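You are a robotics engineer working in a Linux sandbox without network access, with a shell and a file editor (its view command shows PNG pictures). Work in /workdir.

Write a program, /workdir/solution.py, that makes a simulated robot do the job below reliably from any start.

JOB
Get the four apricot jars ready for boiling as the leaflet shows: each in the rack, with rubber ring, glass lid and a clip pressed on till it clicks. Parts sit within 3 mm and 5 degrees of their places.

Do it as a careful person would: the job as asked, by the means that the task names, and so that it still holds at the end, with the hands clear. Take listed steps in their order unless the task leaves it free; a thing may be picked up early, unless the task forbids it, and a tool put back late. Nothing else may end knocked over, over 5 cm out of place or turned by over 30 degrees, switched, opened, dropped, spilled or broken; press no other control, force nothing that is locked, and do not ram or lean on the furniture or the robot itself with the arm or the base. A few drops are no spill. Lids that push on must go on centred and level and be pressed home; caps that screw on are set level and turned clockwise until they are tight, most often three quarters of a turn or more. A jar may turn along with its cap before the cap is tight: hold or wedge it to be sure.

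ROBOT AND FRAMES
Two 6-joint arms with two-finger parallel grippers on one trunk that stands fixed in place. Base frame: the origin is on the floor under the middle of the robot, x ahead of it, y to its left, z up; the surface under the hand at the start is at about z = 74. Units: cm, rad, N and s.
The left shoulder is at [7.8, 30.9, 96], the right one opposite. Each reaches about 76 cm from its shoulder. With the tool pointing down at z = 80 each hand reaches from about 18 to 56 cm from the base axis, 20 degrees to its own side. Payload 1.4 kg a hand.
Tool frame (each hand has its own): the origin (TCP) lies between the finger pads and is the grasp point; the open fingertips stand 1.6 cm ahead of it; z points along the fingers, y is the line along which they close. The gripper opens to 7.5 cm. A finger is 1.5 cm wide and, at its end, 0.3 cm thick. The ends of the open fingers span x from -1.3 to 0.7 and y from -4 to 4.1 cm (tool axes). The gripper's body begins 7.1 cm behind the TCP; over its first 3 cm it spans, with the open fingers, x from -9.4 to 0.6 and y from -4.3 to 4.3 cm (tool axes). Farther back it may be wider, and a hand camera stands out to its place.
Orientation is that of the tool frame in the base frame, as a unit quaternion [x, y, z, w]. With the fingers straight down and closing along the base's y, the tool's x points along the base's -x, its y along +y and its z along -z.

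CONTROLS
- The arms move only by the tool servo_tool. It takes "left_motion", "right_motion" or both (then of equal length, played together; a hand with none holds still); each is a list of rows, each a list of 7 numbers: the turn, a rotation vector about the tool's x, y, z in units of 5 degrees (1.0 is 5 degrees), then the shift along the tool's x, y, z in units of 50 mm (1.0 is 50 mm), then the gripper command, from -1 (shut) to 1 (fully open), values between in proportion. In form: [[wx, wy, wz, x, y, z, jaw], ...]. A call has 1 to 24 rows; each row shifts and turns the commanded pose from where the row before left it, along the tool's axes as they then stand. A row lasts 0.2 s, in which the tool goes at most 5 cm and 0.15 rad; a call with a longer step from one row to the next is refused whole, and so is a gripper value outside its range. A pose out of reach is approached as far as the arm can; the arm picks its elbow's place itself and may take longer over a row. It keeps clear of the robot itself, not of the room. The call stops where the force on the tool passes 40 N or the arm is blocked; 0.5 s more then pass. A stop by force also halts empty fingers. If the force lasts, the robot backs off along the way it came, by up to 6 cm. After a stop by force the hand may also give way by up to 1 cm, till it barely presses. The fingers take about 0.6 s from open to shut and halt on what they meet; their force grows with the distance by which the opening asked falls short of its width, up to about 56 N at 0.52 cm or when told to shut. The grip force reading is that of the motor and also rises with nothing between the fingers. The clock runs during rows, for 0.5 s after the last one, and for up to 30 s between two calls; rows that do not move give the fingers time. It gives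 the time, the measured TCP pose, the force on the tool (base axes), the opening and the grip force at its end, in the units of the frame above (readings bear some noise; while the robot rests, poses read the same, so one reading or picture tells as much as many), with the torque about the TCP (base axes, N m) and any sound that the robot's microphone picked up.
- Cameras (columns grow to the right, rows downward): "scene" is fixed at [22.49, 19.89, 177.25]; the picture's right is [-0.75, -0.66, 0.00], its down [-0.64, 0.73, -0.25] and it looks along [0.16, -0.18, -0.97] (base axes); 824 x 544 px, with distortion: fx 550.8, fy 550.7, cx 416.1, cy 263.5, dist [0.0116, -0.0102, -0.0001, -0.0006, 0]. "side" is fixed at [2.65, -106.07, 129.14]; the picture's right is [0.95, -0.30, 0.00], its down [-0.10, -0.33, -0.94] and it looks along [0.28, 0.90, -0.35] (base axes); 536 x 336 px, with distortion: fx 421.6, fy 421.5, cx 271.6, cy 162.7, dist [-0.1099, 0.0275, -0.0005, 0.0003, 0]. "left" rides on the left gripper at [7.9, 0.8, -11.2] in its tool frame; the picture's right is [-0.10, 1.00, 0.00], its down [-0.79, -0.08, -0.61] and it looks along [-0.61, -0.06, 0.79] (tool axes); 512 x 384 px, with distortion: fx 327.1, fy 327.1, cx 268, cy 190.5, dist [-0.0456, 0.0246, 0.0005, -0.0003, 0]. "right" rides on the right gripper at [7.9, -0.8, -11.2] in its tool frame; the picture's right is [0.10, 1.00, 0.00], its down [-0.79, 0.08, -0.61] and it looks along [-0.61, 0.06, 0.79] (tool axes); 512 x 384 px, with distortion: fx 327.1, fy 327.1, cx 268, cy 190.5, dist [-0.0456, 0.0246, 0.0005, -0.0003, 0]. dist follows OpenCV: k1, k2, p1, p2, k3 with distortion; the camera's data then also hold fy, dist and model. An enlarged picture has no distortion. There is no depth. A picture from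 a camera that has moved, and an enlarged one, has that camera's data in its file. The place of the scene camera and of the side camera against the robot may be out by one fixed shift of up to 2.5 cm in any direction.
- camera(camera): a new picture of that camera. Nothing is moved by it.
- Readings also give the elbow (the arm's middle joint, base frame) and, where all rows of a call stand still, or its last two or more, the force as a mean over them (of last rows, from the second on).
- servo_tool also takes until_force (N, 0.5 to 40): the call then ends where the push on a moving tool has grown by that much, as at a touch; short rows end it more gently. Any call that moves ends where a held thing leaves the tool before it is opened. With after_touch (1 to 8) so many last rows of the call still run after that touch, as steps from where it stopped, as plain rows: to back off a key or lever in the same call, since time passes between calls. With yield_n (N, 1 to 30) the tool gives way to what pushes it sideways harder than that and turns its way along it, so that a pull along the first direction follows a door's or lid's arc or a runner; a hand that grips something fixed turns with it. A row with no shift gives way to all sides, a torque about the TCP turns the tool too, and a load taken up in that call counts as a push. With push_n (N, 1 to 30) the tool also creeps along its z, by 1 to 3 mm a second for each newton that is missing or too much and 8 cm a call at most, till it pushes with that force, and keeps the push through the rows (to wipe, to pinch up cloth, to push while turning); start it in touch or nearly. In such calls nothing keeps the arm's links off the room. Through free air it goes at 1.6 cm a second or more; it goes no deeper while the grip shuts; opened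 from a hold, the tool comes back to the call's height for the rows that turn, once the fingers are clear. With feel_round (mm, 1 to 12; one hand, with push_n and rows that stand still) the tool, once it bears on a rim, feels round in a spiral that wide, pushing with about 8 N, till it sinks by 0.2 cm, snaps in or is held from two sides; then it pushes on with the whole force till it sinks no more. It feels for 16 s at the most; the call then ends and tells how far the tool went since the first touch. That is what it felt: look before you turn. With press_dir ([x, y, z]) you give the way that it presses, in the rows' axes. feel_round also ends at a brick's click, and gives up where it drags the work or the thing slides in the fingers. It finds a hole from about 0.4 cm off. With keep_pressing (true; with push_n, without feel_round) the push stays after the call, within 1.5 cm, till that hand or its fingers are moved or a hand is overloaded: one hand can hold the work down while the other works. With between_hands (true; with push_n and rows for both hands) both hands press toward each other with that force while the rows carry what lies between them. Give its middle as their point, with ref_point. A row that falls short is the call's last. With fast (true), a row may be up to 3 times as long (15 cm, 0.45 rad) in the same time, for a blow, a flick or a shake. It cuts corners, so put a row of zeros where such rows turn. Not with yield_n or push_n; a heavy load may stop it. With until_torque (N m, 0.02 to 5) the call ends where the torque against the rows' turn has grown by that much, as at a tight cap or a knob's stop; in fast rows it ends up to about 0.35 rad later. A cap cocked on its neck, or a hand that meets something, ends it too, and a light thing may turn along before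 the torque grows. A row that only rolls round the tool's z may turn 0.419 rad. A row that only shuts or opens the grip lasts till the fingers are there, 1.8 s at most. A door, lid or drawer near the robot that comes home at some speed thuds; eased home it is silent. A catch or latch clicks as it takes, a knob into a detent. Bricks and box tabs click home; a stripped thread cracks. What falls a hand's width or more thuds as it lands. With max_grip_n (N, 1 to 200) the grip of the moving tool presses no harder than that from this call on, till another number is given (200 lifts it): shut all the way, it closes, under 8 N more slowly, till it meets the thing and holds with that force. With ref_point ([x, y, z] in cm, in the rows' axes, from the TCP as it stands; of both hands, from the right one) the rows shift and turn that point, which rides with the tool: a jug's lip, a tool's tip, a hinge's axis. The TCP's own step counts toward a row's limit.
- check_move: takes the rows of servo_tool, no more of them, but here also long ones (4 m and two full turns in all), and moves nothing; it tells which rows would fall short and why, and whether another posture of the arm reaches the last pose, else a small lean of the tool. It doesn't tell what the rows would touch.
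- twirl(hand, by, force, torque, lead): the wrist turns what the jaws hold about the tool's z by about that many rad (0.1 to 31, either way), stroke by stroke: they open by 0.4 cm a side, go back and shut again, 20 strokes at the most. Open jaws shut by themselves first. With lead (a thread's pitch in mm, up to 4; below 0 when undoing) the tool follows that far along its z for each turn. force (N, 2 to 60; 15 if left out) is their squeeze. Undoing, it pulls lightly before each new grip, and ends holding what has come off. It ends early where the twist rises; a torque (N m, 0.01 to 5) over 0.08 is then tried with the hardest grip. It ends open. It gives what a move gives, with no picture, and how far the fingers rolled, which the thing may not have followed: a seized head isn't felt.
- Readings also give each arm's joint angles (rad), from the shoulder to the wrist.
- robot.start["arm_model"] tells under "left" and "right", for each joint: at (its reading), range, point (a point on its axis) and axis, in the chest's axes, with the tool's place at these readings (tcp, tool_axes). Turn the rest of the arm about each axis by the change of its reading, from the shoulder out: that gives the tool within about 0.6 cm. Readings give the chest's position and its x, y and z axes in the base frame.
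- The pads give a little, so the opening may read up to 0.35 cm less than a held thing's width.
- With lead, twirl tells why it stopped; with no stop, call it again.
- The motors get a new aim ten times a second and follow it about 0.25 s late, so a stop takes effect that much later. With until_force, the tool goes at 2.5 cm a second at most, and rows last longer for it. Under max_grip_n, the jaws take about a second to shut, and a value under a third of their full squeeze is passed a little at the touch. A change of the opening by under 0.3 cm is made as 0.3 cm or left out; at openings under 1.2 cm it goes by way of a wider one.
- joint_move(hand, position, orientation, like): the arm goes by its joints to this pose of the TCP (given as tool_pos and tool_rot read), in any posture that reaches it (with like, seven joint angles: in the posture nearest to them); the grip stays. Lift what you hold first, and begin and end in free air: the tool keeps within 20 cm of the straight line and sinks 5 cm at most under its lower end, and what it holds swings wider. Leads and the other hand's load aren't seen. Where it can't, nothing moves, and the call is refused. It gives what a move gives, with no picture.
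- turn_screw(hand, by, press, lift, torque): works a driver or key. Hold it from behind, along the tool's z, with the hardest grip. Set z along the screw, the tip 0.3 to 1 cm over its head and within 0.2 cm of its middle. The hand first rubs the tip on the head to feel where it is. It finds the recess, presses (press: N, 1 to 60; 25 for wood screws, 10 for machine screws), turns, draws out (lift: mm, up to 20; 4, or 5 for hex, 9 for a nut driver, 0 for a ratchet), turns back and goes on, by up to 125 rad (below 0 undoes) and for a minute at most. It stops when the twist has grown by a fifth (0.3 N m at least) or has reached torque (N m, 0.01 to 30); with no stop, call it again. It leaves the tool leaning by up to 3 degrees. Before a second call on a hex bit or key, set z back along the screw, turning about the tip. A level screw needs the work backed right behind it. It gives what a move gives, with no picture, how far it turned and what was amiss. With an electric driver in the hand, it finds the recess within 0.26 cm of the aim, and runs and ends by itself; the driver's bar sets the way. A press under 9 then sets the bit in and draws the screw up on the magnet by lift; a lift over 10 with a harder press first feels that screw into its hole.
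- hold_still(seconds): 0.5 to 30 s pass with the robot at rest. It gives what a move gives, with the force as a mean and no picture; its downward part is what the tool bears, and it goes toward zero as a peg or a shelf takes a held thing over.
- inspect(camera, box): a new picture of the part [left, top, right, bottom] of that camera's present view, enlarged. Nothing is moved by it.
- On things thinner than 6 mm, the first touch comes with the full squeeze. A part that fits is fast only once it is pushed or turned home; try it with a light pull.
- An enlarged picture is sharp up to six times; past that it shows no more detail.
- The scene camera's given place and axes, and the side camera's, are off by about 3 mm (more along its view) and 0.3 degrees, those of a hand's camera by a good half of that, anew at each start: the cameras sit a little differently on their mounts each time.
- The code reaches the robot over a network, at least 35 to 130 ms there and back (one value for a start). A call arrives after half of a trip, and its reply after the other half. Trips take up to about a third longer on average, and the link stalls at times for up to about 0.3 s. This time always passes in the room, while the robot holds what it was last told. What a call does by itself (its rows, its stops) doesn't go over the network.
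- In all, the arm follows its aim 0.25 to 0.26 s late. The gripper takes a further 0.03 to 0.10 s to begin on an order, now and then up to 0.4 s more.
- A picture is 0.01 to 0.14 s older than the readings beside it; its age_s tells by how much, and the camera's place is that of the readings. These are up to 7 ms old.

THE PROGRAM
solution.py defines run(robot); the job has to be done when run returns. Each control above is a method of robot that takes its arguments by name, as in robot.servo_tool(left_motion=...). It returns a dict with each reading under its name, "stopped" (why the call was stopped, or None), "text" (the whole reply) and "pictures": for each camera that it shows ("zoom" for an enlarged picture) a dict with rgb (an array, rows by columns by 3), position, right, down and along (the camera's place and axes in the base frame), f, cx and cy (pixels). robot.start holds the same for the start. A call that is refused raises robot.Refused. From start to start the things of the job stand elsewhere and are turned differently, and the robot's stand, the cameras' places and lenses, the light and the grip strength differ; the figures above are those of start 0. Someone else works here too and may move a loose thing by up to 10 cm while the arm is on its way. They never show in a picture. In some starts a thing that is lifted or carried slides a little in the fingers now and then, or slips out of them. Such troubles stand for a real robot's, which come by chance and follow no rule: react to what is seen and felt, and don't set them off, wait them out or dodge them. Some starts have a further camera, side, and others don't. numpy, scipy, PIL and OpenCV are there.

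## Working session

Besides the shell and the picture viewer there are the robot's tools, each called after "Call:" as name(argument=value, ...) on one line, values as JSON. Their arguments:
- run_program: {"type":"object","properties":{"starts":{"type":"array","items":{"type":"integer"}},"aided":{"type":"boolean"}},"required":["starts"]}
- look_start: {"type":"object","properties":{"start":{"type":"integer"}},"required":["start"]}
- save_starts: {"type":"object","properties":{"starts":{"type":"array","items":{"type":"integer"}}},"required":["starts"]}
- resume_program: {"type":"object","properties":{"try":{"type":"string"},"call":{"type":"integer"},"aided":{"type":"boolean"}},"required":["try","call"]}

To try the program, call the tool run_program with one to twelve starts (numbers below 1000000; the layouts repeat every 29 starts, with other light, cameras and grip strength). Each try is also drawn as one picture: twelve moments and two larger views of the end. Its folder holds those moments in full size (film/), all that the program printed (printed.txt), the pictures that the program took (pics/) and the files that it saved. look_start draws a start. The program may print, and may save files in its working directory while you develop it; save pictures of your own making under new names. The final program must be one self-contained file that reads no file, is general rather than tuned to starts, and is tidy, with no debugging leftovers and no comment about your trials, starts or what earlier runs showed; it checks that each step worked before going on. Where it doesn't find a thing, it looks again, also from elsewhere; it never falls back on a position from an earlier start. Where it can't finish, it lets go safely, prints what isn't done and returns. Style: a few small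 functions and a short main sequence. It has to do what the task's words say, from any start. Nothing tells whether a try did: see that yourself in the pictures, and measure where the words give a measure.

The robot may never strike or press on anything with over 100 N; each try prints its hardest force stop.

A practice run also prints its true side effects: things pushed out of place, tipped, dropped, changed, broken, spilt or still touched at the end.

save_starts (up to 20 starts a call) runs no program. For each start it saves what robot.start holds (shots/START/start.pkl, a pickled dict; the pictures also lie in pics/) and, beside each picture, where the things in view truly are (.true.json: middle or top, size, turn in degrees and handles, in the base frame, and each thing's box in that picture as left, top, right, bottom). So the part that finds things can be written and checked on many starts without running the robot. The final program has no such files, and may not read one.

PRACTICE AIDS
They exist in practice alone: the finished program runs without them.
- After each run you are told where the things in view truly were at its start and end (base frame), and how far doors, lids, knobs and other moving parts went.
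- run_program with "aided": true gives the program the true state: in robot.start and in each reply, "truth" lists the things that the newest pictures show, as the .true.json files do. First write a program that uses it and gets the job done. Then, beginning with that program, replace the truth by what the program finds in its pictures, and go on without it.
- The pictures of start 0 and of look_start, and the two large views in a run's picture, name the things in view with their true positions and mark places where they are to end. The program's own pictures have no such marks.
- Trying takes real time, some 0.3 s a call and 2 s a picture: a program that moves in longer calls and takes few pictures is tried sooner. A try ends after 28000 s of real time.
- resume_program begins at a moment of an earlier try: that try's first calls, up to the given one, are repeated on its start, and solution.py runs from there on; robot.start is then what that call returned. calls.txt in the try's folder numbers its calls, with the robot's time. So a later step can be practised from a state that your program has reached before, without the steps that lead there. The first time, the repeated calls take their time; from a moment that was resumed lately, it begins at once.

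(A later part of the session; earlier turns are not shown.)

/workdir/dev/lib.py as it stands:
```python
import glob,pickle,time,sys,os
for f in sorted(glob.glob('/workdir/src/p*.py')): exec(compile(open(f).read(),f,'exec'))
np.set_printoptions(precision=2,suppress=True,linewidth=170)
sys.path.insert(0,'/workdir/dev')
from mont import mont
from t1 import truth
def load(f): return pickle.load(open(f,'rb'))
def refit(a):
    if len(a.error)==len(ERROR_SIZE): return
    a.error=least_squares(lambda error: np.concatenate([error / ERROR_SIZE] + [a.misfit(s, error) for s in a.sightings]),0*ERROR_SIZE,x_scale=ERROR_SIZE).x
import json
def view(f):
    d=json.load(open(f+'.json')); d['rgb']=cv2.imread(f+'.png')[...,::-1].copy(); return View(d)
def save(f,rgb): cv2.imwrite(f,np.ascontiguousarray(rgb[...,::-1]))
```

```bash
cd /workdir; wc -l src/*.py; cat dev/dryall.sh; cat dev/stub.sh; cat dev/dry.py | head -120
```

```text
  131 src/p1_geom.py
  109 src/p2_rack.py
  296 src/p3_arm.py
   95 src/p4_room.py
  196 src/p5_see.py
  243 src/p6_survey.py
  298 src/p7_plan.py
  490 src/p8_skills.py
   44 src/p9_main.py
 1902 total
#!/bin/bash
L=${@:-$(seq 0 28)}
echo $L | tr ' ' '\n' | xargs -P2 -n3 /workdir/dev/py dev/dry.py 2>&1 | sed 's/\[ */[/g; s/  */ /g; s/ \]/]/g; s/array//g' | cut -c1-220
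#!/bin/bash
cat > /workdir/solution.py <<F
import os; os.environ['OMP_NUM_THREADS']='1'; os.environ['OPENBLAS_NUM_THREADS']='1'
import sys; sys.path.insert(0,'/workdir/dev')
import harness
def run(robot): harness.$1
F
/workdir/dev/py -c "import solution" && echo stub ok
# ideal-arm dry run of the whole job
import lib, builtins
from lib import *
G=lib.__dict__
out=[]
def P(*a): out.append(' '.join(str(x) for x in a))
def lean_of(T): return 'yaw %.0f lean %.0f'%(wrap(heading(T[:3,1])-np.pi/2)/DEG,np.arccos(-T[2,2])/DEG)
class Rob: pass
def make(i,seed=0):
    rng=np.random.default_rng(100*seed+i)
    rb=Rob(); rb.start=load(f'shots/{i}/start.pkl'); r=Room(rb); T=truth(i)
    f='/workdir/tmp/fix%d.pkl'%i
    rk=[t for t in T if 'rack' in t['name']][0]; r.rack=pose(rot(Z*rk['yaw']*DEG),(*rk['centre'][:2],PLATE))
    if not os.path.exists(f):
        w=View(rb.start['pictures']['scene']); jr=[t for t in json.load(open(f'shots/{i}/pics/000_scene.true.json'))['things'] if t['name'].split()[-1] in ('ring','lid')]
        fit_=least_squares(lambda x:(View(w.picture,shift(x)@w.given).project(np.array([t['centre'] for t in jr]))-np.array([np.reshape(t['box'],(2,2)).mean(0) for t in jr])).ravel(),np.zeros(3))
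        w.T=shift(fit_.x)@w.given; w.white=white_of(w,r.rack)
        pickle.dump((find_mats(w),find_leaflet(w,r.rack)),open(f,'wb'))
    r.mats,r.leaflet=load(f)
    fix={6:(65.5,2,-2),14:(63.7,-9,-5),23:(59.7,0,-2),24:(57.7,1,0)}.get(i)
    if fix: r.leaflet=apply(pose(rot(Z*fix[2]*DEG),(fix[0],r.rack[1,3]+fix[1],TABLE)),[(0.45*z,y,z) for z in np.arange(0,30,1.8) for y in np.arange(-22,23,1.8)])
    r.fixtures=np.r_[r.leaflet,fence(r.mats)]
    for t in T:
        k=t['name'].split()[-1]
        if k=='rack': continue
        R=rot(Z*t['yaw']*DEG)
        if k=='clip': R=rot(Z*np.pi*rng.integers(2))@R@rot(X*t['tilt']*DEG)
        elif t['tilt']>45: R=R@rot(X*t['tilt']*DEG*rng.choice([-1,1]))
        elif t['tilt']>3:
            c=np.array(t['centre']); m=min(r.mats,key=lambda m:norm(m[0][:3,3]-c)); q=(c-m[0][:3,3])@m[0][:3,:2]; ax=np.argmax(np.abs(q)-m[1]); o=m[0][:3,ax]*np.sign(q[ax]); R=rot(np.cross(Z,o)*t['tilt']*DEG)
        r.things.append(Thing(k,resting(k,R,np.r_[t['centre'][:2],t['foot_top_z'][0]]),1.0))
    while r.missing('clip'):
        c=r.loose('clip')[0].middle+np.r_[rng.uniform(-5,25),rng.uniform(-10,10),0]; c[2]=r.floor(c)
        th=Thing('clip',resting('clip',rot(Z*rng.uniform(0,7))@rot(X*np.pi/2),c),1.0)
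        if cKDTree(r.obstacles()).query(th.points)[0].min()>3 and c[0]<60 and c[1]>-38 and np.ptp(r.floor(th.points))==0: r.things.append(th)
    if os.environ.get('FAR'):
        k,x=os.environ['FAR'].split(); th=max(r.loose(k),key=lambda t:t.middle[0]); th.T=shift(X*(float(x)-th.middle[0]))@th.T
        th.T=resting(k,np.eye(3),np.r_[th.middle[:2],r.floor(th.middle)])
    r.pegs=[t.points for t in r.loose('ring')]
    for a in (r.left,r.right): a.u=a.solve(PARK[a.side]); a.unsure=False
    return r
N=collections.Counter()
def follow(s,path,**k):
    N['rows']+=len(path); N['calls']+=1+len(path)//24
    if len(path): s.u=np.array(path[-1])
    return False
def jaws(s,w,force=200,rows=1): N['calls']+=1; s.asked=w; s.width=w if w else getattr(s,"want",0)
Arm.follow=follow; Arm.jaws=jaws; Arm.resync=lambda s: None; Arm.send=lambda s,*a,**k: False
_th=G['take_hold']
def take_hold(room,arm,thing,grip): arm.want=np.mean(grip.widths); _th(room,arm,thing,grip)
G['take_hold']=take_hold
def locate(arm,kind,T,*a,**k):
    N['calls']+=1; v=View(arm.wide.picture,arm.T@arm.mount); s=v.inside(v.project(Thing(kind,T).points)).mean()
    if s<0.7 and kind!='jar' or s<0.3: P('   poor view',sys._getframe(1).f_code.co_name,kind,'%.2f'%s)
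    return Thing(kind,T,1.0)
G['locate']=locate; G['check_load']=lambda arm: N.update(['calls']); G['press']=lambda arm: setattr(arm,'snapped',True)
G['sight_rack']=lambda room,arm,*a,**k: (arm.T@arm.mount,None); Room.survey=lambda s: None
_pl=G['plan']
def plan(room,k,h):
    m=_pl(room,k,h); N['moves']+=1
    if V and m: P(k,h,m.arm.side,m.thing.middle.round(0),'t%.0f'%(m.thing.tilt/DEG),lean_of(m.thing.T@m.grip.T),'r%.1f'%m.rating,*(() if m.goal is None else ('to',m.goal[:3,3].round(0),lean_of(m.goal@m.grip.T))))
    return m
G['plan']=plan
_ph=G['plan_meeting']
def plan_meeting(room,g):
    T=_ph(room,g)
    if V: P('    HO',T[:3,3].round(0),lean_of(T),'take',lean_of(T@room.right.load.T@g.T),'%.2f'%np.arccos(-g.T[2,2]))
    return T
G['plan_meeting']=plan_meeting
V=os.environ.get('V')
def job(i,seed=0):
    N.clear(); r=make(i,seed); t0=time.time()
    while open_steps(r) and N['moves']<40:
        k,h=open_steps(r)[0]; n=len(open_steps(r))
        try: advance(r,k,h)
        except Trouble as e:
            import traceback; tb=[f.name for f in traceback.extract_tb(sys.exc_info()[2])][2:]
            P('  !',k,h,e,'/'.join(tb),[t.middle.round(0) for t in r.loose(k)] if 'taken' in str(e) else '')
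            for o in (r.scene,r.left,r.right): o.robot=None
            pickle.dump(r,open('/workdir/tmp/fail%d_%s.pkl'%(i,k),'wb'))
            th=r.left.load or r.right.load
            if th: r.things.append(th)
            else: th=r.loose(k)[0]
            r.settle(th,h)
            for a in (r.left,r.right): a.u=a.solve(PARK[a.side]); a.load=None
    builtins.print('--',i,dict(N),'%.0fs'%(time.time()-t0),*['\n'+o for o in out],flush=True); out.clear()
if __name__=='__main__':
    for i in [int(a) for a in sys.argv[1:]]: job(i,int(os.environ.get('SEED',0)))
```

```bash
cd /workdir; cat src/p1_geom.py src/p2_rack.py src/p3_arm.py
```

```text
import collections
import contextlib
import itertools

import cv2
import numpy as np
from numpy.linalg import inv, norm
from scipy.optimize import least_squares
from scipy.spatial import cKDTree
from scipy.spatial.transform import Rotation

X, Y, Z = np.eye(3)
DEG = np.pi / 180
TABLE = 74.0
MAT = TABLE + 0.8
PLATE = TABLE + 0.9


class Trouble(Exception):
    """A step did not work out; the caller looks again and retries."""


# ---------------------------------------------------------------- geometry

def pose(R=np.eye(3), p=(0, 0, 0)):
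    T = np.eye(4)
    T[:3, :3], T[:3, 3] = R, p
    return T


def shift(p):
    return pose(p=p)


def rot(vector):
    return cv2.Rodrigues(np.array(vector, float))[0]


def turn(vector):
    return pose(rot(vector))


def rotvec(T):
    return Rotation.from_matrix(T[:3, :3]).as_rotvec()


def apply(T, points):
    return np.asarray(points) @ T[:3, :3].T + T[:3, 3]


def unit(v):
    return v / (norm(v, axis=-1, keepdims=True) + 1e-12)


def wrap(angle, period=2 * np.pi):
    return (angle + period / 2) % period - period / 2


def heading(v):
    return np.arctan2(v[1], v[0])


def between(A, B, t):
    R = A[:3, :3] @ rot(t * rotvec(A[:3, :3].T @ B[:3, :3]))
    return pose(R, (1 - t) * A[:3, 3] + t * B[:3, 3])


def step_to_zero(errors, count):
    """The small change of so many numbers that best takes out the errors."""
    now = errors(np.zeros(count))
    return np.linalg.lstsq(np.array([now - errors(nudge) for nudge in np.eye(count) * 1e-4]).T / 1e-4, now, rcond=None)[0]


def aim(yaw, lean, p=(0, 0, 0)):
    """Tool pose with the fingers down, leant forward (camera lower) towards the heading yaw."""
    return pose(rot(Z * yaw) @ rot(Y * (np.pi - lean)), p)


# ---------------------------------------------------------------- pictures

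class View:
    """A picture together with the pose of its camera."""

    def __init__(self, picture, T=None, white=(0, 0, 0)):
        self.picture, self.rgb, self.white, self.cache = picture, picture["rgb"], white, {}
        self.f = picture["f"]
        self.K = np.array([[self.f, 0, picture["cx"]], [0, picture.get("fy", self.f), picture["cy"]], [0, 0, 1]])
        self.dist = np.array(picture.get("dist", np.zeros(5)), float)
        self.given = pose(np.array([picture[k] for k in ("right", "down", "along")]).T, picture["position"])
        self.T = self.given if T is None else T

    def project(self, points):
        c = (np.asarray(points) - self.T[:3, 3]) @ self.T[:3, :3]
        depth = np.maximum(c[..., 2], 0.5)
        u, v = c[..., 0] / depth, c[..., 1] / depth
        if self.dist.any():
            k1, k2, p1, p2 = self.dist[:4]
            r2 = np.minimum(u * u + v * v, 2.0)
            k = 1 + r2 * (k1 + k2 * r2)
            u, v = u * k + 2 * p1 * u * v + p2 * (r2 + 2 * u * u), v * k + p1 * (r2 + 2 * v * v) + 2 * p2 * u * v
        return np.stack([u * self.K[0, 0] + self.K[0, 2], v * self.K[1, 1] + self.K[1, 2]], -1)

    def rays(self, pixels):
        flat = cv2.undistortPoints(np.reshape(pixels, (-1, 1, 2)).astype(float), self.K, self.dist)[:, 0]
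        return np.c_[flat, np.ones(len(flat))] @ self.T[:3, :3].T

    def at_height(self, pixels, z):
        d = self.rays(pixels)
        return self.T[:3, 3] + d * ((z - self.T[2, 3]) / d[:, 2])[:, None]

    def inside(self, pixels, border=0):
        h, w = self.rgb.shape[:2]
        return ((pixels >= border) & (pixels <= np.array([w, h]) - 1 - border)).all(-1)

    def scale(self, point):
        """Pixels per cm at a point."""
        return self.f / max((point - self.T[:3, 3]) @ self.T[:3, 2], 1.0)

    def box(self, points):
        h, w = self.rgb.shape[:2]
        pixels = self.project(points)
        low = np.clip(pixels.min(0), 0, [w - 24, h - 24])
        high = np.clip(pixels.max(0), low + 24, [w, h])
        return [int(v) for v in (*low, *high)]

    def plan(self, frame, half, density):
        """The picture redrawn on the xy plane of a frame: column along x, row along y."""
        x, y = [(np.arange(int(2 * h * density)) / density - h) for h in np.broadcast_to(half, 2)]
        grid = np.stack(np.broadcast_arrays(x[None], y[:, None], 0.0), -1)
        pixels = self.project(apply(frame, grid)).astype(np.float32)
        return cv2.remap(self.rgb, pixels[..., 0], pixels[..., 1], cv2.INTER_LINEAR)


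# ---------------------------------------------------------------- the rack's holes

PITCH = np.array([1.6, 1.4])
PATTERN_RADIUS = 10.3
HOLES = np.array([(i + j % 2 / 2, j) for i in range(-8, 9) for j in range(-8, 9)]) * PITCH
HOLES = HOLES[norm(HOLES, axis=1) < PATTERN_RADIUS]
DISC = np.c_[HOLES, np.zeros(len(HOLES))]
HOLDERS = np.array([(x, y, 0.0) for x in (-5.0, 5.0) for y in (-5.0, 5.0)])


def dark_dots(view, frame, half, density=20, roundness=0.95):
    """Centres (frame's xy) of the dark spots that are as large as the rack's holes."""
    grey = cv2.GaussianBlur(cv2.cvtColor(view.plan(frame, half, density), cv2.COLOR_RGB2GRAY), (0, 0), 0.04 * density)
    size = int(1.0 * density) | 1
    ground = cv2.morphologyEx(grey, cv2.MORPH_CLOSE, cv2.getStructuringElement(cv2.MORPH_ELLIPSE, (size, size)))
    dots = []
    for outline in cv2.findContours(np.uint8(grey < 0.7 * ground), cv2.RETR_LIST, cv2.CHAIN_APPROX_NONE)[0]:
        m = cv2.moments(outline)
        if 0.1 < m["m00"] / density ** 2 < 0.6:
            small, large = np.linalg.eigvalsh([[m["mu20"], m["mu11"]], [m["mu11"], m["mu02"]]])
            if small > 0.45 * large and m["m00"] ** 2 > roundness * 4 * np.pi * np.sqrt(small * large):
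                dots.append((m["m10"] / m["m00"], m["m01"] / m["m00"]))
    return np.reshape(dots, (-1, 2)) / density - half


def nearest_knot(points):
    row = np.round(points[:, 1] / PITCH[1])
    column = np.round(points[:, 0] / PITCH[0] - row % 2 / 2) + row % 2 / 2
    return np.c_[column, row] * PITCH


def grow_lattice(dots, seed):
    """Knots of the hole pattern, counted from the seed, for the dots that belong to it."""
    flat = dots - dots[seed]
    distance = norm(flat, axis=1)
    for reach in (2.0, 3.6, 5.5, 8, 12, 25):
        knots = nearest_knot(flat)
        good = (distance < reach) & (norm(knots - flat, axis=1) < (0.4 if reach < 3 else 0.25))
        if good.sum() < 3:
            break
        terms = np.c_[dots, np.ones(len(dots))]
        if good.sum() >= 20:
            terms = np.c_[terms, dots ** 2, dots.prod(1)]
        flat = terms @ np.linalg.lstsq(terms[good], knots[good], rcond=None)[0]
    knots = nearest_knot(flat)
    return knots, (norm(knots - flat, axis=1) < 0.12) & good


def match_holes(view, rack, trust):
    """Holes (rack frame) and their pixels. The less the trust in the view's pose, the more the pattern's rim counts."""
    dots = dark_dots(view, rack, 17.0)
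    if len(dots) < 8:
        return None
    gaps = cKDTree(dots).query(dots, 5)[0][:, 1:]
    seeds = np.argsort(np.abs(gaps - 1.6).sum(1))[:4]
    knots, good, seed = max(((*grow_lattice(dots, s), s) for s in seeds), key=lambda grown: grown[1].sum())
    if good.sum() < 8:
        return None
    knots, dots = knots[good], dots[good]
    offset = np.median(dots - knots, axis=0)
    knots = knots + max(HOLES, key=lambda o: (norm(knots + o, axis=1) < PATTERN_RADIUS).sum() - trust * norm(o - offset))
    keep = norm(knots, axis=1) < PATTERN_RADIUS
    lifted = np.zeros((keep.sum(), 1))
    return np.c_[knots[keep], lifted], view.project(apply(rack, np.c_[dots[keep], lifted]))


def camera_from_holes(view, rack, holes, pixels):
    """The camera pose that explains the pixels, and the weight (6 x 6) of a turn and shift in its own axes."""
    points = apply(rack, holes)

    def errors(x):
        return (View(view.picture, view.T @ pose(rot(x[:3]), x[3:])).project(points) - pixels).ravel()

    fit = least_squares(errors, np.zeros(6), loss="soft_l1", f_scale=0.3)
    return view.T @ pose(rot(fit.x[:3]), fit.x[3:]), fit.jac.T @ fit.jac / max(0.25, fit.fun.std()) ** 2


def rough_rack(view):
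    """Middle of the densest patch of holes in a whole picture."""
    frame, half = shift((45, 10, PLATE)), np.array([36.0, 50.0])
    dots = dark_dots(view, frame, half, density=12, roundness=0.9)
    if len(dots) < 30:
        return None
    tree = cKDTree(dots)
    dots = dots[(np.abs(tree.query(dots, 4)[0][:, 1:] - 1.6) < 0.25).all(1)]
    if len(dots) < 15:
        return None
    crowd = max(cKDTree(dots).query_ball_point(dots, 11), key=len)
    return apply(frame, np.r_[(dots[crowd].min(0) + dots[crowd].max(0)) / 2, 0])


def fit_rack(view, middle):
    """Rack pose (x from handle to handle) as seen from a camera of known attitude; its height is left free."""
    dots = dark_dots(view, shift(middle), 14.0)
    if len(dots) < 20:
        return None
    pairs = cKDTree(dots).query_pairs(1.9, output_type="ndarray")
    steps = dots[pairs[:, 0]] - dots[pairs[:, 1]]
    yaw = np.angle(np.exp(6j * heading(steps.T)).sum()) / 6
    fits = []
    for start in yaw + np.arange(3) * 60 * DEG:
        match = match_holes(view, pose(rot(Z * start), middle), trust=0.05)
        if match is not None and len(match[0]) >= 20:
            fit = least_squares(lambda x: (view.project(apply(pose(rot(Z * x[3]), x[:3]), match[0])) - match[1]).ravel(),
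                                np.r_[middle, start], loss="soft_l1", f_scale=0.5)
            fits.append((fit.cost / len(match[0]), pose(rot(Z * fit.x[3]), fit.x[:3])))
    return min(fits, key=lambda f: f[0])[1] if fits else None


# ---------------------------------------------------------------- the arms

SHOULDER_OUT, UPPER_ARM, FOREARM, WRIST = 2.0, 26.4, np.array([-6.0, 0, 24.5]), 7.4
HAND = np.array([4.4, 0, 16.63])
LOWEST = np.array([-2.4, -1.45, 0.45, -1.47, -1.47, -2.0])
HIGHEST = np.array([2.4, 1.98, 2.95, 1.47, 1.47, 2.0])
FRICTION = np.array([0.005, 0.026, 0.019, 0.016, 0.014, 0.012])
LEAD_RANGE = np.array([0.006, 0.018, 0.014, 0.022, 0.012, 0.012])
BREAKAWAY = np.array([0.015, 0.03, 0.035, 0, 0, 0])
# How far a joint may be expected from its aim when it was told to stay, and when it was told to move.
AT_REST = np.array([0.0007, 0.001, 0.003, 0.005, 0.005, 0.005])
ON_THE_MOVE = np.array([0.004, 0.008, 0.014, 0.01, 0.01, 0.01])
STIFFNESS = np.array([80, 80, 80, 13, 13, 13])
WRIST_TORQUE, JAR_WEIGHT = 1.6, 2.5
STROKE = [1, 3, 4, 5]
OPEN = 7.5
BACKLASH = np.array([0.0033, 0.0008, 0.0005, 0.0004, 0.0013, 0.0002])
SHOULDER_TILT = -0.0165
# Expected size of an arm's errors: the joints' zeros, the turn and shift of the shoulder, and those of the hand.
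ERROR_SIZE = np.r_[[0.015] * 3, [0.05] * 3, [0.004, 0.005, 0.001], [1.5, 1.5, 0.7], [0.007] * 3, [0.1] * 3]


def forward(u, base):
    R = rot(Z * u[0])
    p = base + R @ X * SHOULDER_OUT
    for angle, link in zip(u[1:4], (Z * UPPER_ARM, FOREARM, Z * WRIST)):
        R = R @ rot(Y * angle)
        p = p + R @ link
    R = R @ rot(X * u[4]) @ rot(Z * u[5])
    return pose(R, p + R @ HAND)


def inverse(T, base):
    """Joint angles for a tool pose, or None if it is too far."""
    w = T[:3, 3] - T[:3, :3] @ HAND - base
    swing = heading(w)
    R = rot(-Z * swing) @ T[:3, :3]
    pitch = np.arctan2(R[0, 2], R[2, 2]) % (2 * np.pi)
    r, z = np.hypot(*w[:2]) - SHOULDER_OUT - WRIST * np.sin(pitch), w[2] - WRIST * np.cos(pitch)
    fore = norm(FOREARM)
    bend = (r * r + z * z - UPPER_ARM ** 2 - fore ** 2) / (2 * UPPER_ARM * fore)
    if abs(bend) > 1:
        return None
    shoulder = np.arctan2(r, z) - np.arctan2(fore * np.sqrt(1 - bend ** 2), UPPER_ARM + fore * bend)
    elbow = np.arccos(bend) - np.arctan2(FOREARM[0], FOREARM[2])
    return np.array([swing, shoulder, elbow, pitch - shoulder - elbow,
                     -np.arcsin(np.clip(R[1, 2], -1, 1)), np.arctan2(R[1, 0], R[1, 1])])


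def bending(u, slack):
    """How far weight and backlash set the links off the motors' angles."""
    upper, fore, hand = np.sin(np.cumsum(u[1:4]) - [0, 0.24, 0])
    sideways = np.sin(u[4]) * np.cos(u[1:4].sum())
    return np.array([0, 4.4 * upper + 6.4 * fore, 4 * fore, 9.5 * hand, 8 * sideways, 0]) / 1000 - BACKLASH * slack


class Arm:
    """One arm. Its poses are true poses in the room, not the motors' readings."""

    def __init__(self, robot, side):
        self.robot, self.side = robot, side
        self.base = np.array(robot.start["chest position"]) + robot.start["arm_model"][side]["point"][0]
        self.base[2] = robot.start["chest position"][2]
        self.error = np.zeros(len(ERROR_SIZE))
        self.sightings = []
        self.way, self.slack = np.zeros(6, int), np.zeros(6)
        self.lead = np.outer([0, 1, -1], FRICTION)  # indexed by a joint's way: at rest, forward, backward
        self.asked, self.white, self.snapped = OPEN, np.zeros(3), False
        self.load, self.grip, self.source, self.other = None, None, None, None
        self.take(robot.start)
        self.command, self.unsure = self.read, True
        self.wide = View(robot.start["pictures"][side])
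        self.mount = inv(self.read) @ self.wide.given

    def take(self, reply):
        """Note the readings. The joint angles are refined by the tool's pose, which reads finer."""
        self.reply, self.width = reply, reply[self.side + "_width"]
        self.snapped |= "snap" in reply["text"]
        self.read = pose(Rotation.from_quat(reply[self.side + "_tool_rot"]).as_matrix(), reply[self.side + "_tool_pos"])
        sign = 1 if self.side == "right" else -1
        self.u = (np.delete(reply[self.side + "_joint angles"], 2) - np.eye(6)[4] * np.pi / 2) * [sign, 1, 1, 1, sign, sign]
        self.steady(self.u, 0.004)

    def steady(self, expected, spread):
        """Weigh the pose's reading, which bears noise, against the expected joint angles, unless the two are far apart."""
        def errors(change):
            gap = inv(self.read) @ forward(self.u + change, self.base)
            return np.r_[gap[:3, 3] / 0.05, rotvec(gap) / 0.001, (self.u + change - expected) / spread]

        change = step_to_zero(errors, 6)
        self.u = self.u + change * (norm(errors(change)[:3]) < 6)

    def shoulder(self, error):
        return pose(rot(error[6:9] + Y * SHOULDER_TILT), self.base + error[9:12])

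    def model(self, u, slack, error):
        return self.shoulder(error) @ forward(u + error[:6] + bending(u, slack), 0) @ pose(rot(error[12:15]), error[15:])

    @property
    def T(self):
        return self.model(self.u, self.slack, self.error)

    def solve(self, T, margin=0.0):
        """Motor angles that put the tool at T, or None."""
        error = self.error
        u = inverse(inv(self.shoulder(error)) @ T @ inv(pose(rot(error[12:15]), error[15:])), 0)
        if u is None:
            return None
        u = u - error[:6] - bending(u - error[:6], self.slack)
        return u if (u > LOWEST + margin).all() and (u < HIGHEST - margin).all() else None

    def misfit(self, sighting, error):
        u, slack, seen, root = sighting
        gap = seen @ self.model(u, slack, error) @ self.mount
        return root @ np.r_[cv2.Rodrigues(gap[:3, :3])[0].ravel(), gap[:3, 3]]

    def learn(self, camera, weight):
        """Refit the arm's errors to one more sighting of its camera's true pose; False if that is far off the others."""
        if self.sightings and norm((camera - self.T @ self.mount)[:2, 3]) > 1.2:
            return False
        spread = inv(weight) + np.diag([0.0012] * 3 + [0.05] * 3) ** 2
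        self.sightings.append((self.u, self.slack, inv(camera), np.linalg.cholesky(inv(spread)).T))
        self.error = least_squares(lambda error: np.concatenate([error / ERROR_SIZE] + [self.misfit(s, error) for s in self.sightings]),
                                   self.error, x_scale=ERROR_SIZE, max_nfev=6).x
        return True

    def look(self, points=None):
        """A picture from the hand's camera, enlarged on the given points."""
        self.wide.T = self.T @ self.mount
        if points is None:
            return View(self.robot.camera(camera=self.side)["pictures"][self.side], self.wide.T, self.white)
        return View(self.robot.inspect(camera=self.side, box=self.wide.box(points))["pictures"]["zoom"], self.wide.T, self.white)

    def sees(self, T, points, border):
        """Which points the hand's camera has in its picture, and not behind a held lid, with the tool at T."""
        view = View(self.wide.picture, T @ self.mount)
        pixels = view.project(points)
        if self.load and self.load.kind == "lid":
            lid = apply(T, self.load.middle)
            return view.inside(pixels, border) & (norm(view.at_height(pixels, lid[2]) - lid, axis=1) > RIM)
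        return view.inside(pixels, border)

    def line(self, start, goal, speed):
        """Joint angles along a straight line, or else a curve within reach, that starts and ends gently."""
        A, B = forward(start, self.base), forward(goal, self.base)
        spin = (goal[0] - goal[5]) - (start[0] - start[5])
        spin += wrap(heading(B[:3, 1]) - heading(A[:3, 1]) - spin) if abs(A[2, 1]) + abs(B[2, 1]) < 0.7 else 0
        level = pose(rot(-Z * spin) @ B[:3, :3], B[:3, 3])
        length = max(norm(B[:3, 3] - A[:3, 3]), 36 * np.hypot(spin, norm(rotvec(inv(A) @ level))), 25 * np.abs(goal - start).max())
        count = int(1.3 * length / speed) + 2
        steps = np.arange(1, count + 1) / count
        steps -= 0.8 * np.sin(2 * np.pi * steps) / (2 * np.pi) * min(1.0, 4 / count + 0.3)
        path = []
        for t in steps:
            T = between(A, level, t)
            path.append(inverse(pose(rot(Z * spin * t) @ T[:3, :3], T[:3, 3]), self.base))
        low, high = np.minimum(LOWEST, start) - 0.04, np.maximum(HIGHEST, start) + 0.04
        if any(u is None or (u < low).any() or (u > high).any() for u in path):
            return [start + t * (goal - start) for t in steps]
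        return path

    def send(self, poses, **options):
        """Lead the commanded pose through poses; tells whether the robot stopped short."""
        jaw = 2 * self.asked / OPEN - 1
        rows = []
        for goal in poses:
            start, step = self.command, inv(self.command) @ goal
            parts = int(max(norm(step[:3, 3]) / 4.8, norm(rotvec(step)) / 0.145)) + 1
            for k in range(parts):
                T = between(start, goal, (k + 1) / parts)
                step, self.command = inv(self.command) @ T, T
                rows.append([float(v) for v in (*rotvec(step) / (5 * DEG), *step[:3, 3] / 5, jaw)])
        for k in range(0, len(rows), 24):
            self.take(self.robot.servo_tool(**{self.side + "_motion": rows[k:k + 24]}, **options))
            stopped = self.reply["stopped"] or "out of reach" in self.reply["text"]
            if stopped:
                self.other.take(self.reply)
                for arm in (self, self.other):
                    arm.command, arm.unsure = arm.read, True
                return stopped
        return False

    def levers(self, u, point):
        """How far (m a rad) each joint moves a point of the hand."""
        places = np.array([apply(forward(u + 1e-4 * nudge, self.base), point) for nudge in np.eye(7, 6)])
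        return (places[:6] - places[6]) / 1e-2

    def led(self, u, way):
        """The command that brings the joints to u in these ways, against their friction and a jar's weight."""
        lead = self.lead[way, range(6)]
        lead[1] *= 0.35 + norm((forward(u, self.base)[:3, 3] - self.base)[:2]) / 65
        if self.load and self.load.kind == "jar":
            lead += JAR_WEIGHT * self.levers(u, self.load.middle)[:, 2] / STIFFNESS
        lead[2] = max(lead[2], 0.3 - u[2])
        return forward(u + lead, self.base)

    def follow(self, path):
        """Run along joint angles, and learn from a short, free move how far the commands have to lead."""
        start, last, way, run, poses = self.u, self.u, self.way * [1, 0, 0, 1, 1, 1], np.zeros(6), []
        for u in path:
            step = np.where(np.abs(u - last) > 0.0007, u - last, 0)
            run = np.where(step * way < 0, 0, run) + np.abs(step)
            way, last = np.where(step == 0, way, np.sign(step)).astype(int), last + step
            poses.append(self.led(last, way))
        stopped = self.send(poses + poses[-1:])
        if not stopped:
            self.steady(last, np.where(run > 0, ON_THE_MOVE, AT_REST))
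        self.slack = np.where((way != 0) & ((np.abs(self.u - start) > 0.002) | (run > 0.02)), way, self.slack)
        if not self.unsure and len(path) <= 6 and last[1] - self.u[1] < 0.015:
            telling = np.where(way == 0, self.way == 0, run > BREAKAWAY)
            lead = self.lead[way, range(6)] + 0.6 * telling * np.clip(last - self.u, -0.014, 0.014)
            self.lead[way, range(6)] = way * FRICTION + np.clip(lead - way * FRICTION, -LEAD_RANGE, LEAD_RANGE)
        self.way = way
        return stopped

    def path(self, goals, speed=3.5):
        """Joint angles along straight lines through the goals (speed in cm a row)."""
        path = [self.u]
        for T in goals:
            u = self.solve(T, -0.04)
            if u is None:
                raise Trouble("the %s hand cannot reach %s" % (self.side, T[:3, 3].round(1)))
            path += self.line(path[-1], u, speed)
        return path[1:]

    def go(self, *goals, speed=3.5):
        return self.follow(self.path(goals, speed))

    def bend(self, start, T, point, joints):
        """Angles that bring a point of the hand to its place at T by the given joints alone."""
        u, level = start.copy(), [1, 1, 1 in joints]
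        for _ in range(3):
            slack = np.where(np.abs(u - start) > 0.002, np.sign(u - start), self.slack)

            def gap(change):
                now = self.model(u + change @ np.eye(6)[joints], slack, self.error)
                return np.r_[(apply(T, point) - apply(now, point)) * level,
                             cv2.Rodrigues(T[:3, :3] @ now[:3, :3].T)[0].ravel() * [1, 1, 5]]

            u[joints] += step_to_zero(gap, len(joints))
        return u

    def above(self, T, point, height):
        """The pose from which a stroke of that height ends at T."""
        u = self.solve(T, -0.04)
        if u is None:
            raise Trouble("the %s hand cannot reach %s" % (self.side, T[:3, 3].round(1)))
        u = self.bend(u, shift(Z * height) @ T, point, STROKE)
        return self.model(np.clip(u, LOWEST, HIGHEST), self.slack, self.error)

    def skew(self, T, point):
        """By how much the hand would stand askew at T after a stroke."""
        return norm(rotvec(inv(T) @ self.model(self.bend(self.u, T, point, STROKE), self.slack, self.error)))

    def stroke(self, T, point=(0, 0, 0), speed=1.0):
        """A short, exact way up or down. The elbow sticks and slips in small moves, so it stays put."""
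        change = self.bend(self.u, T, point, STROKE) - self.u
        change[(change * self.way < 0) & (np.abs(change) < 0.003)] = 0
        count = int(norm(self.miss(T, point)) / speed) + 1
        return self.follow([self.u + change * (k + 1) / count for k in range(count)])

    def trim(self, T, point=(0, 0, 0), within=0.07, tries=4):
        """Take out what is left of the level miss with the wrist alone."""
        for _ in range(tries):
            if norm(self.miss(T, point)[:2]) < within and abs(rotvec(T @ inv(self.T))[2]) < 1.0 * DEG:
                break
            self.follow([self.bend(self.u, T, point, STROKE[1:])])

    def bear(self, start, point, forces):
        """Push down with a point of the hand, each soft joint led past its start by its share of the force.
        A push that is too much for the wrist is slanted along the hand."""
        levers, poses = self.levers(start, point), []
        for force in forces:
            torques = levers @ (-Z * force)
            excess = torques[3:5] - np.clip(torques[3:5], -WRIST_TORQUE, WRIST_TORQUE)
            torques -= levers[:, :2] @ np.linalg.solve(levers[3:5, :2], excess)
            poses.append(forward(start + self.lead[0] + torques / STIFFNESS, self.base))
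        return self.send(poses)

    def miss(self, T, point=(0, 0, 0)):
        return apply(T, point) - apply(self.T, point)

    def jaws(self, width, force=200, rows=1):
        self.asked, before = float(np.clip(width, 0, OPEN)), self.u
        self.send([self.command] * rows, max_grip_n=force)
        self.steady(before, AT_REST)

    def resync(self):
        """In free air, after a stop: command the present pose outright, so that the command is known again."""
        if self.unsure:
            with contextlib.suppress(self.robot.Refused):
                self.take(self.robot.joint_move(hand=self.side, position=self.command[:3, 3].tolist(),
                                                orientation=Rotation.from_matrix(self.command[:3, :3]).as_quat().tolist()))
                self.unsure = False
```

```bash
cd /workdir; (time dev/dryall.sh > tmp/dry_out.txt) 2>&1 | tail -3; cat tmp/dry_out.txt | head -80
```

```text
real	5m52.343s
user	11m22.861s
sys	0m1.019s
-- 3 {'moves': 19, 'calls': 452, 'rows': 2011} 22s 
 poor view true_seat ring 0.66
-- 0 {'moves': 19, 'calls': 443, 'rows': 1899} 24s 
 poor view true_seat ring 0.70
-- 4 {'moves': 16, 'calls': 401, 'rows': 1811} 25s
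-- 1 {'moves': 18, 'calls': 428, 'rows': 1879} 25s
-- 5 {'moves': 16, 'calls': 392, 'rows': 1643} 22s
-- 2 {'moves': 17, 'calls': 395, 'rows': 1617} 24s
-- 9 {'moves': 17, 'calls': 427, 'rows': 1827} 20s 
 poor view true_seat ring 0.70
-- 6 {'moves': 19, 'calls': 454, 'rows': 1975} 25s
-- 10 {'moves': 18, 'calls': 445, 'rows': 1900} 22s 
 poor view true_seat ring 0.64
-- 7 {'moves': 16, 'calls': 401, 'rows': 1663} 24s
-- 11 {'moves': 16, 'calls': 401, 'rows': 1747} 21s
-- 8 {'moves': 16, 'calls': 399, 'rows': 1719} 20s
-- 12 {'moves': 18, 'calls': 444, 'rows': 1912} 22s
-- 15 {'moves': 21, 'calls': 499, 'rows': 2214} 24s
-- 13 {'moves': 18, 'calls': 437, 'rows': 1843} 23s
-- 16 {'moves': 18, 'calls': 438, 'rows': 1949} 27s 
 poor view true_seat ring 0.70
-- 14 {'moves': 17, 'calls': 409, 'rows': 1813} 27s
-- 17 {'moves': 17, 'calls': 424, 'rows': 1796} 22s 
 poor view true_seat ring 0.68
-- 18 {'moves': 17, 'calls': 423, 'rows': 1907} 25s
-- 21 {'moves': 17, 'calls': 419, 'rows': 1862} 22s 
 poor view true_seat ring 0.62
-- 19 {'moves': 18, 'calls': 442, 'rows': 1940} 20s
-- 22 {'moves': 18, 'calls': 431, 'rows': 1891} 25s
-- 20 {'moves': 16, 'calls': 400, 'rows': 1698} 22s 
 poor view true_seat ring 0.70
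-- 23 {'moves': 18, 'calls': 426, 'rows': 1788} 26s
-- 24 {'moves': 18, 'calls': 434, 'rows': 1919} 27s 
 poor view true_seat ring 0.68
-- 27 {'moves': 16, 'calls': 400, 'rows': 1732} 26s
-- 25 {'moves': 17, 'calls': 422, 'rows': 1798} 22s
-- 28 {'moves': 17, 'calls': 418, 'rows': 1815} 26s 
 poor view true_seat ring 0.68
-- 26 {'moves': 17, 'calls': 412, 'rows': 1798} 25s
```

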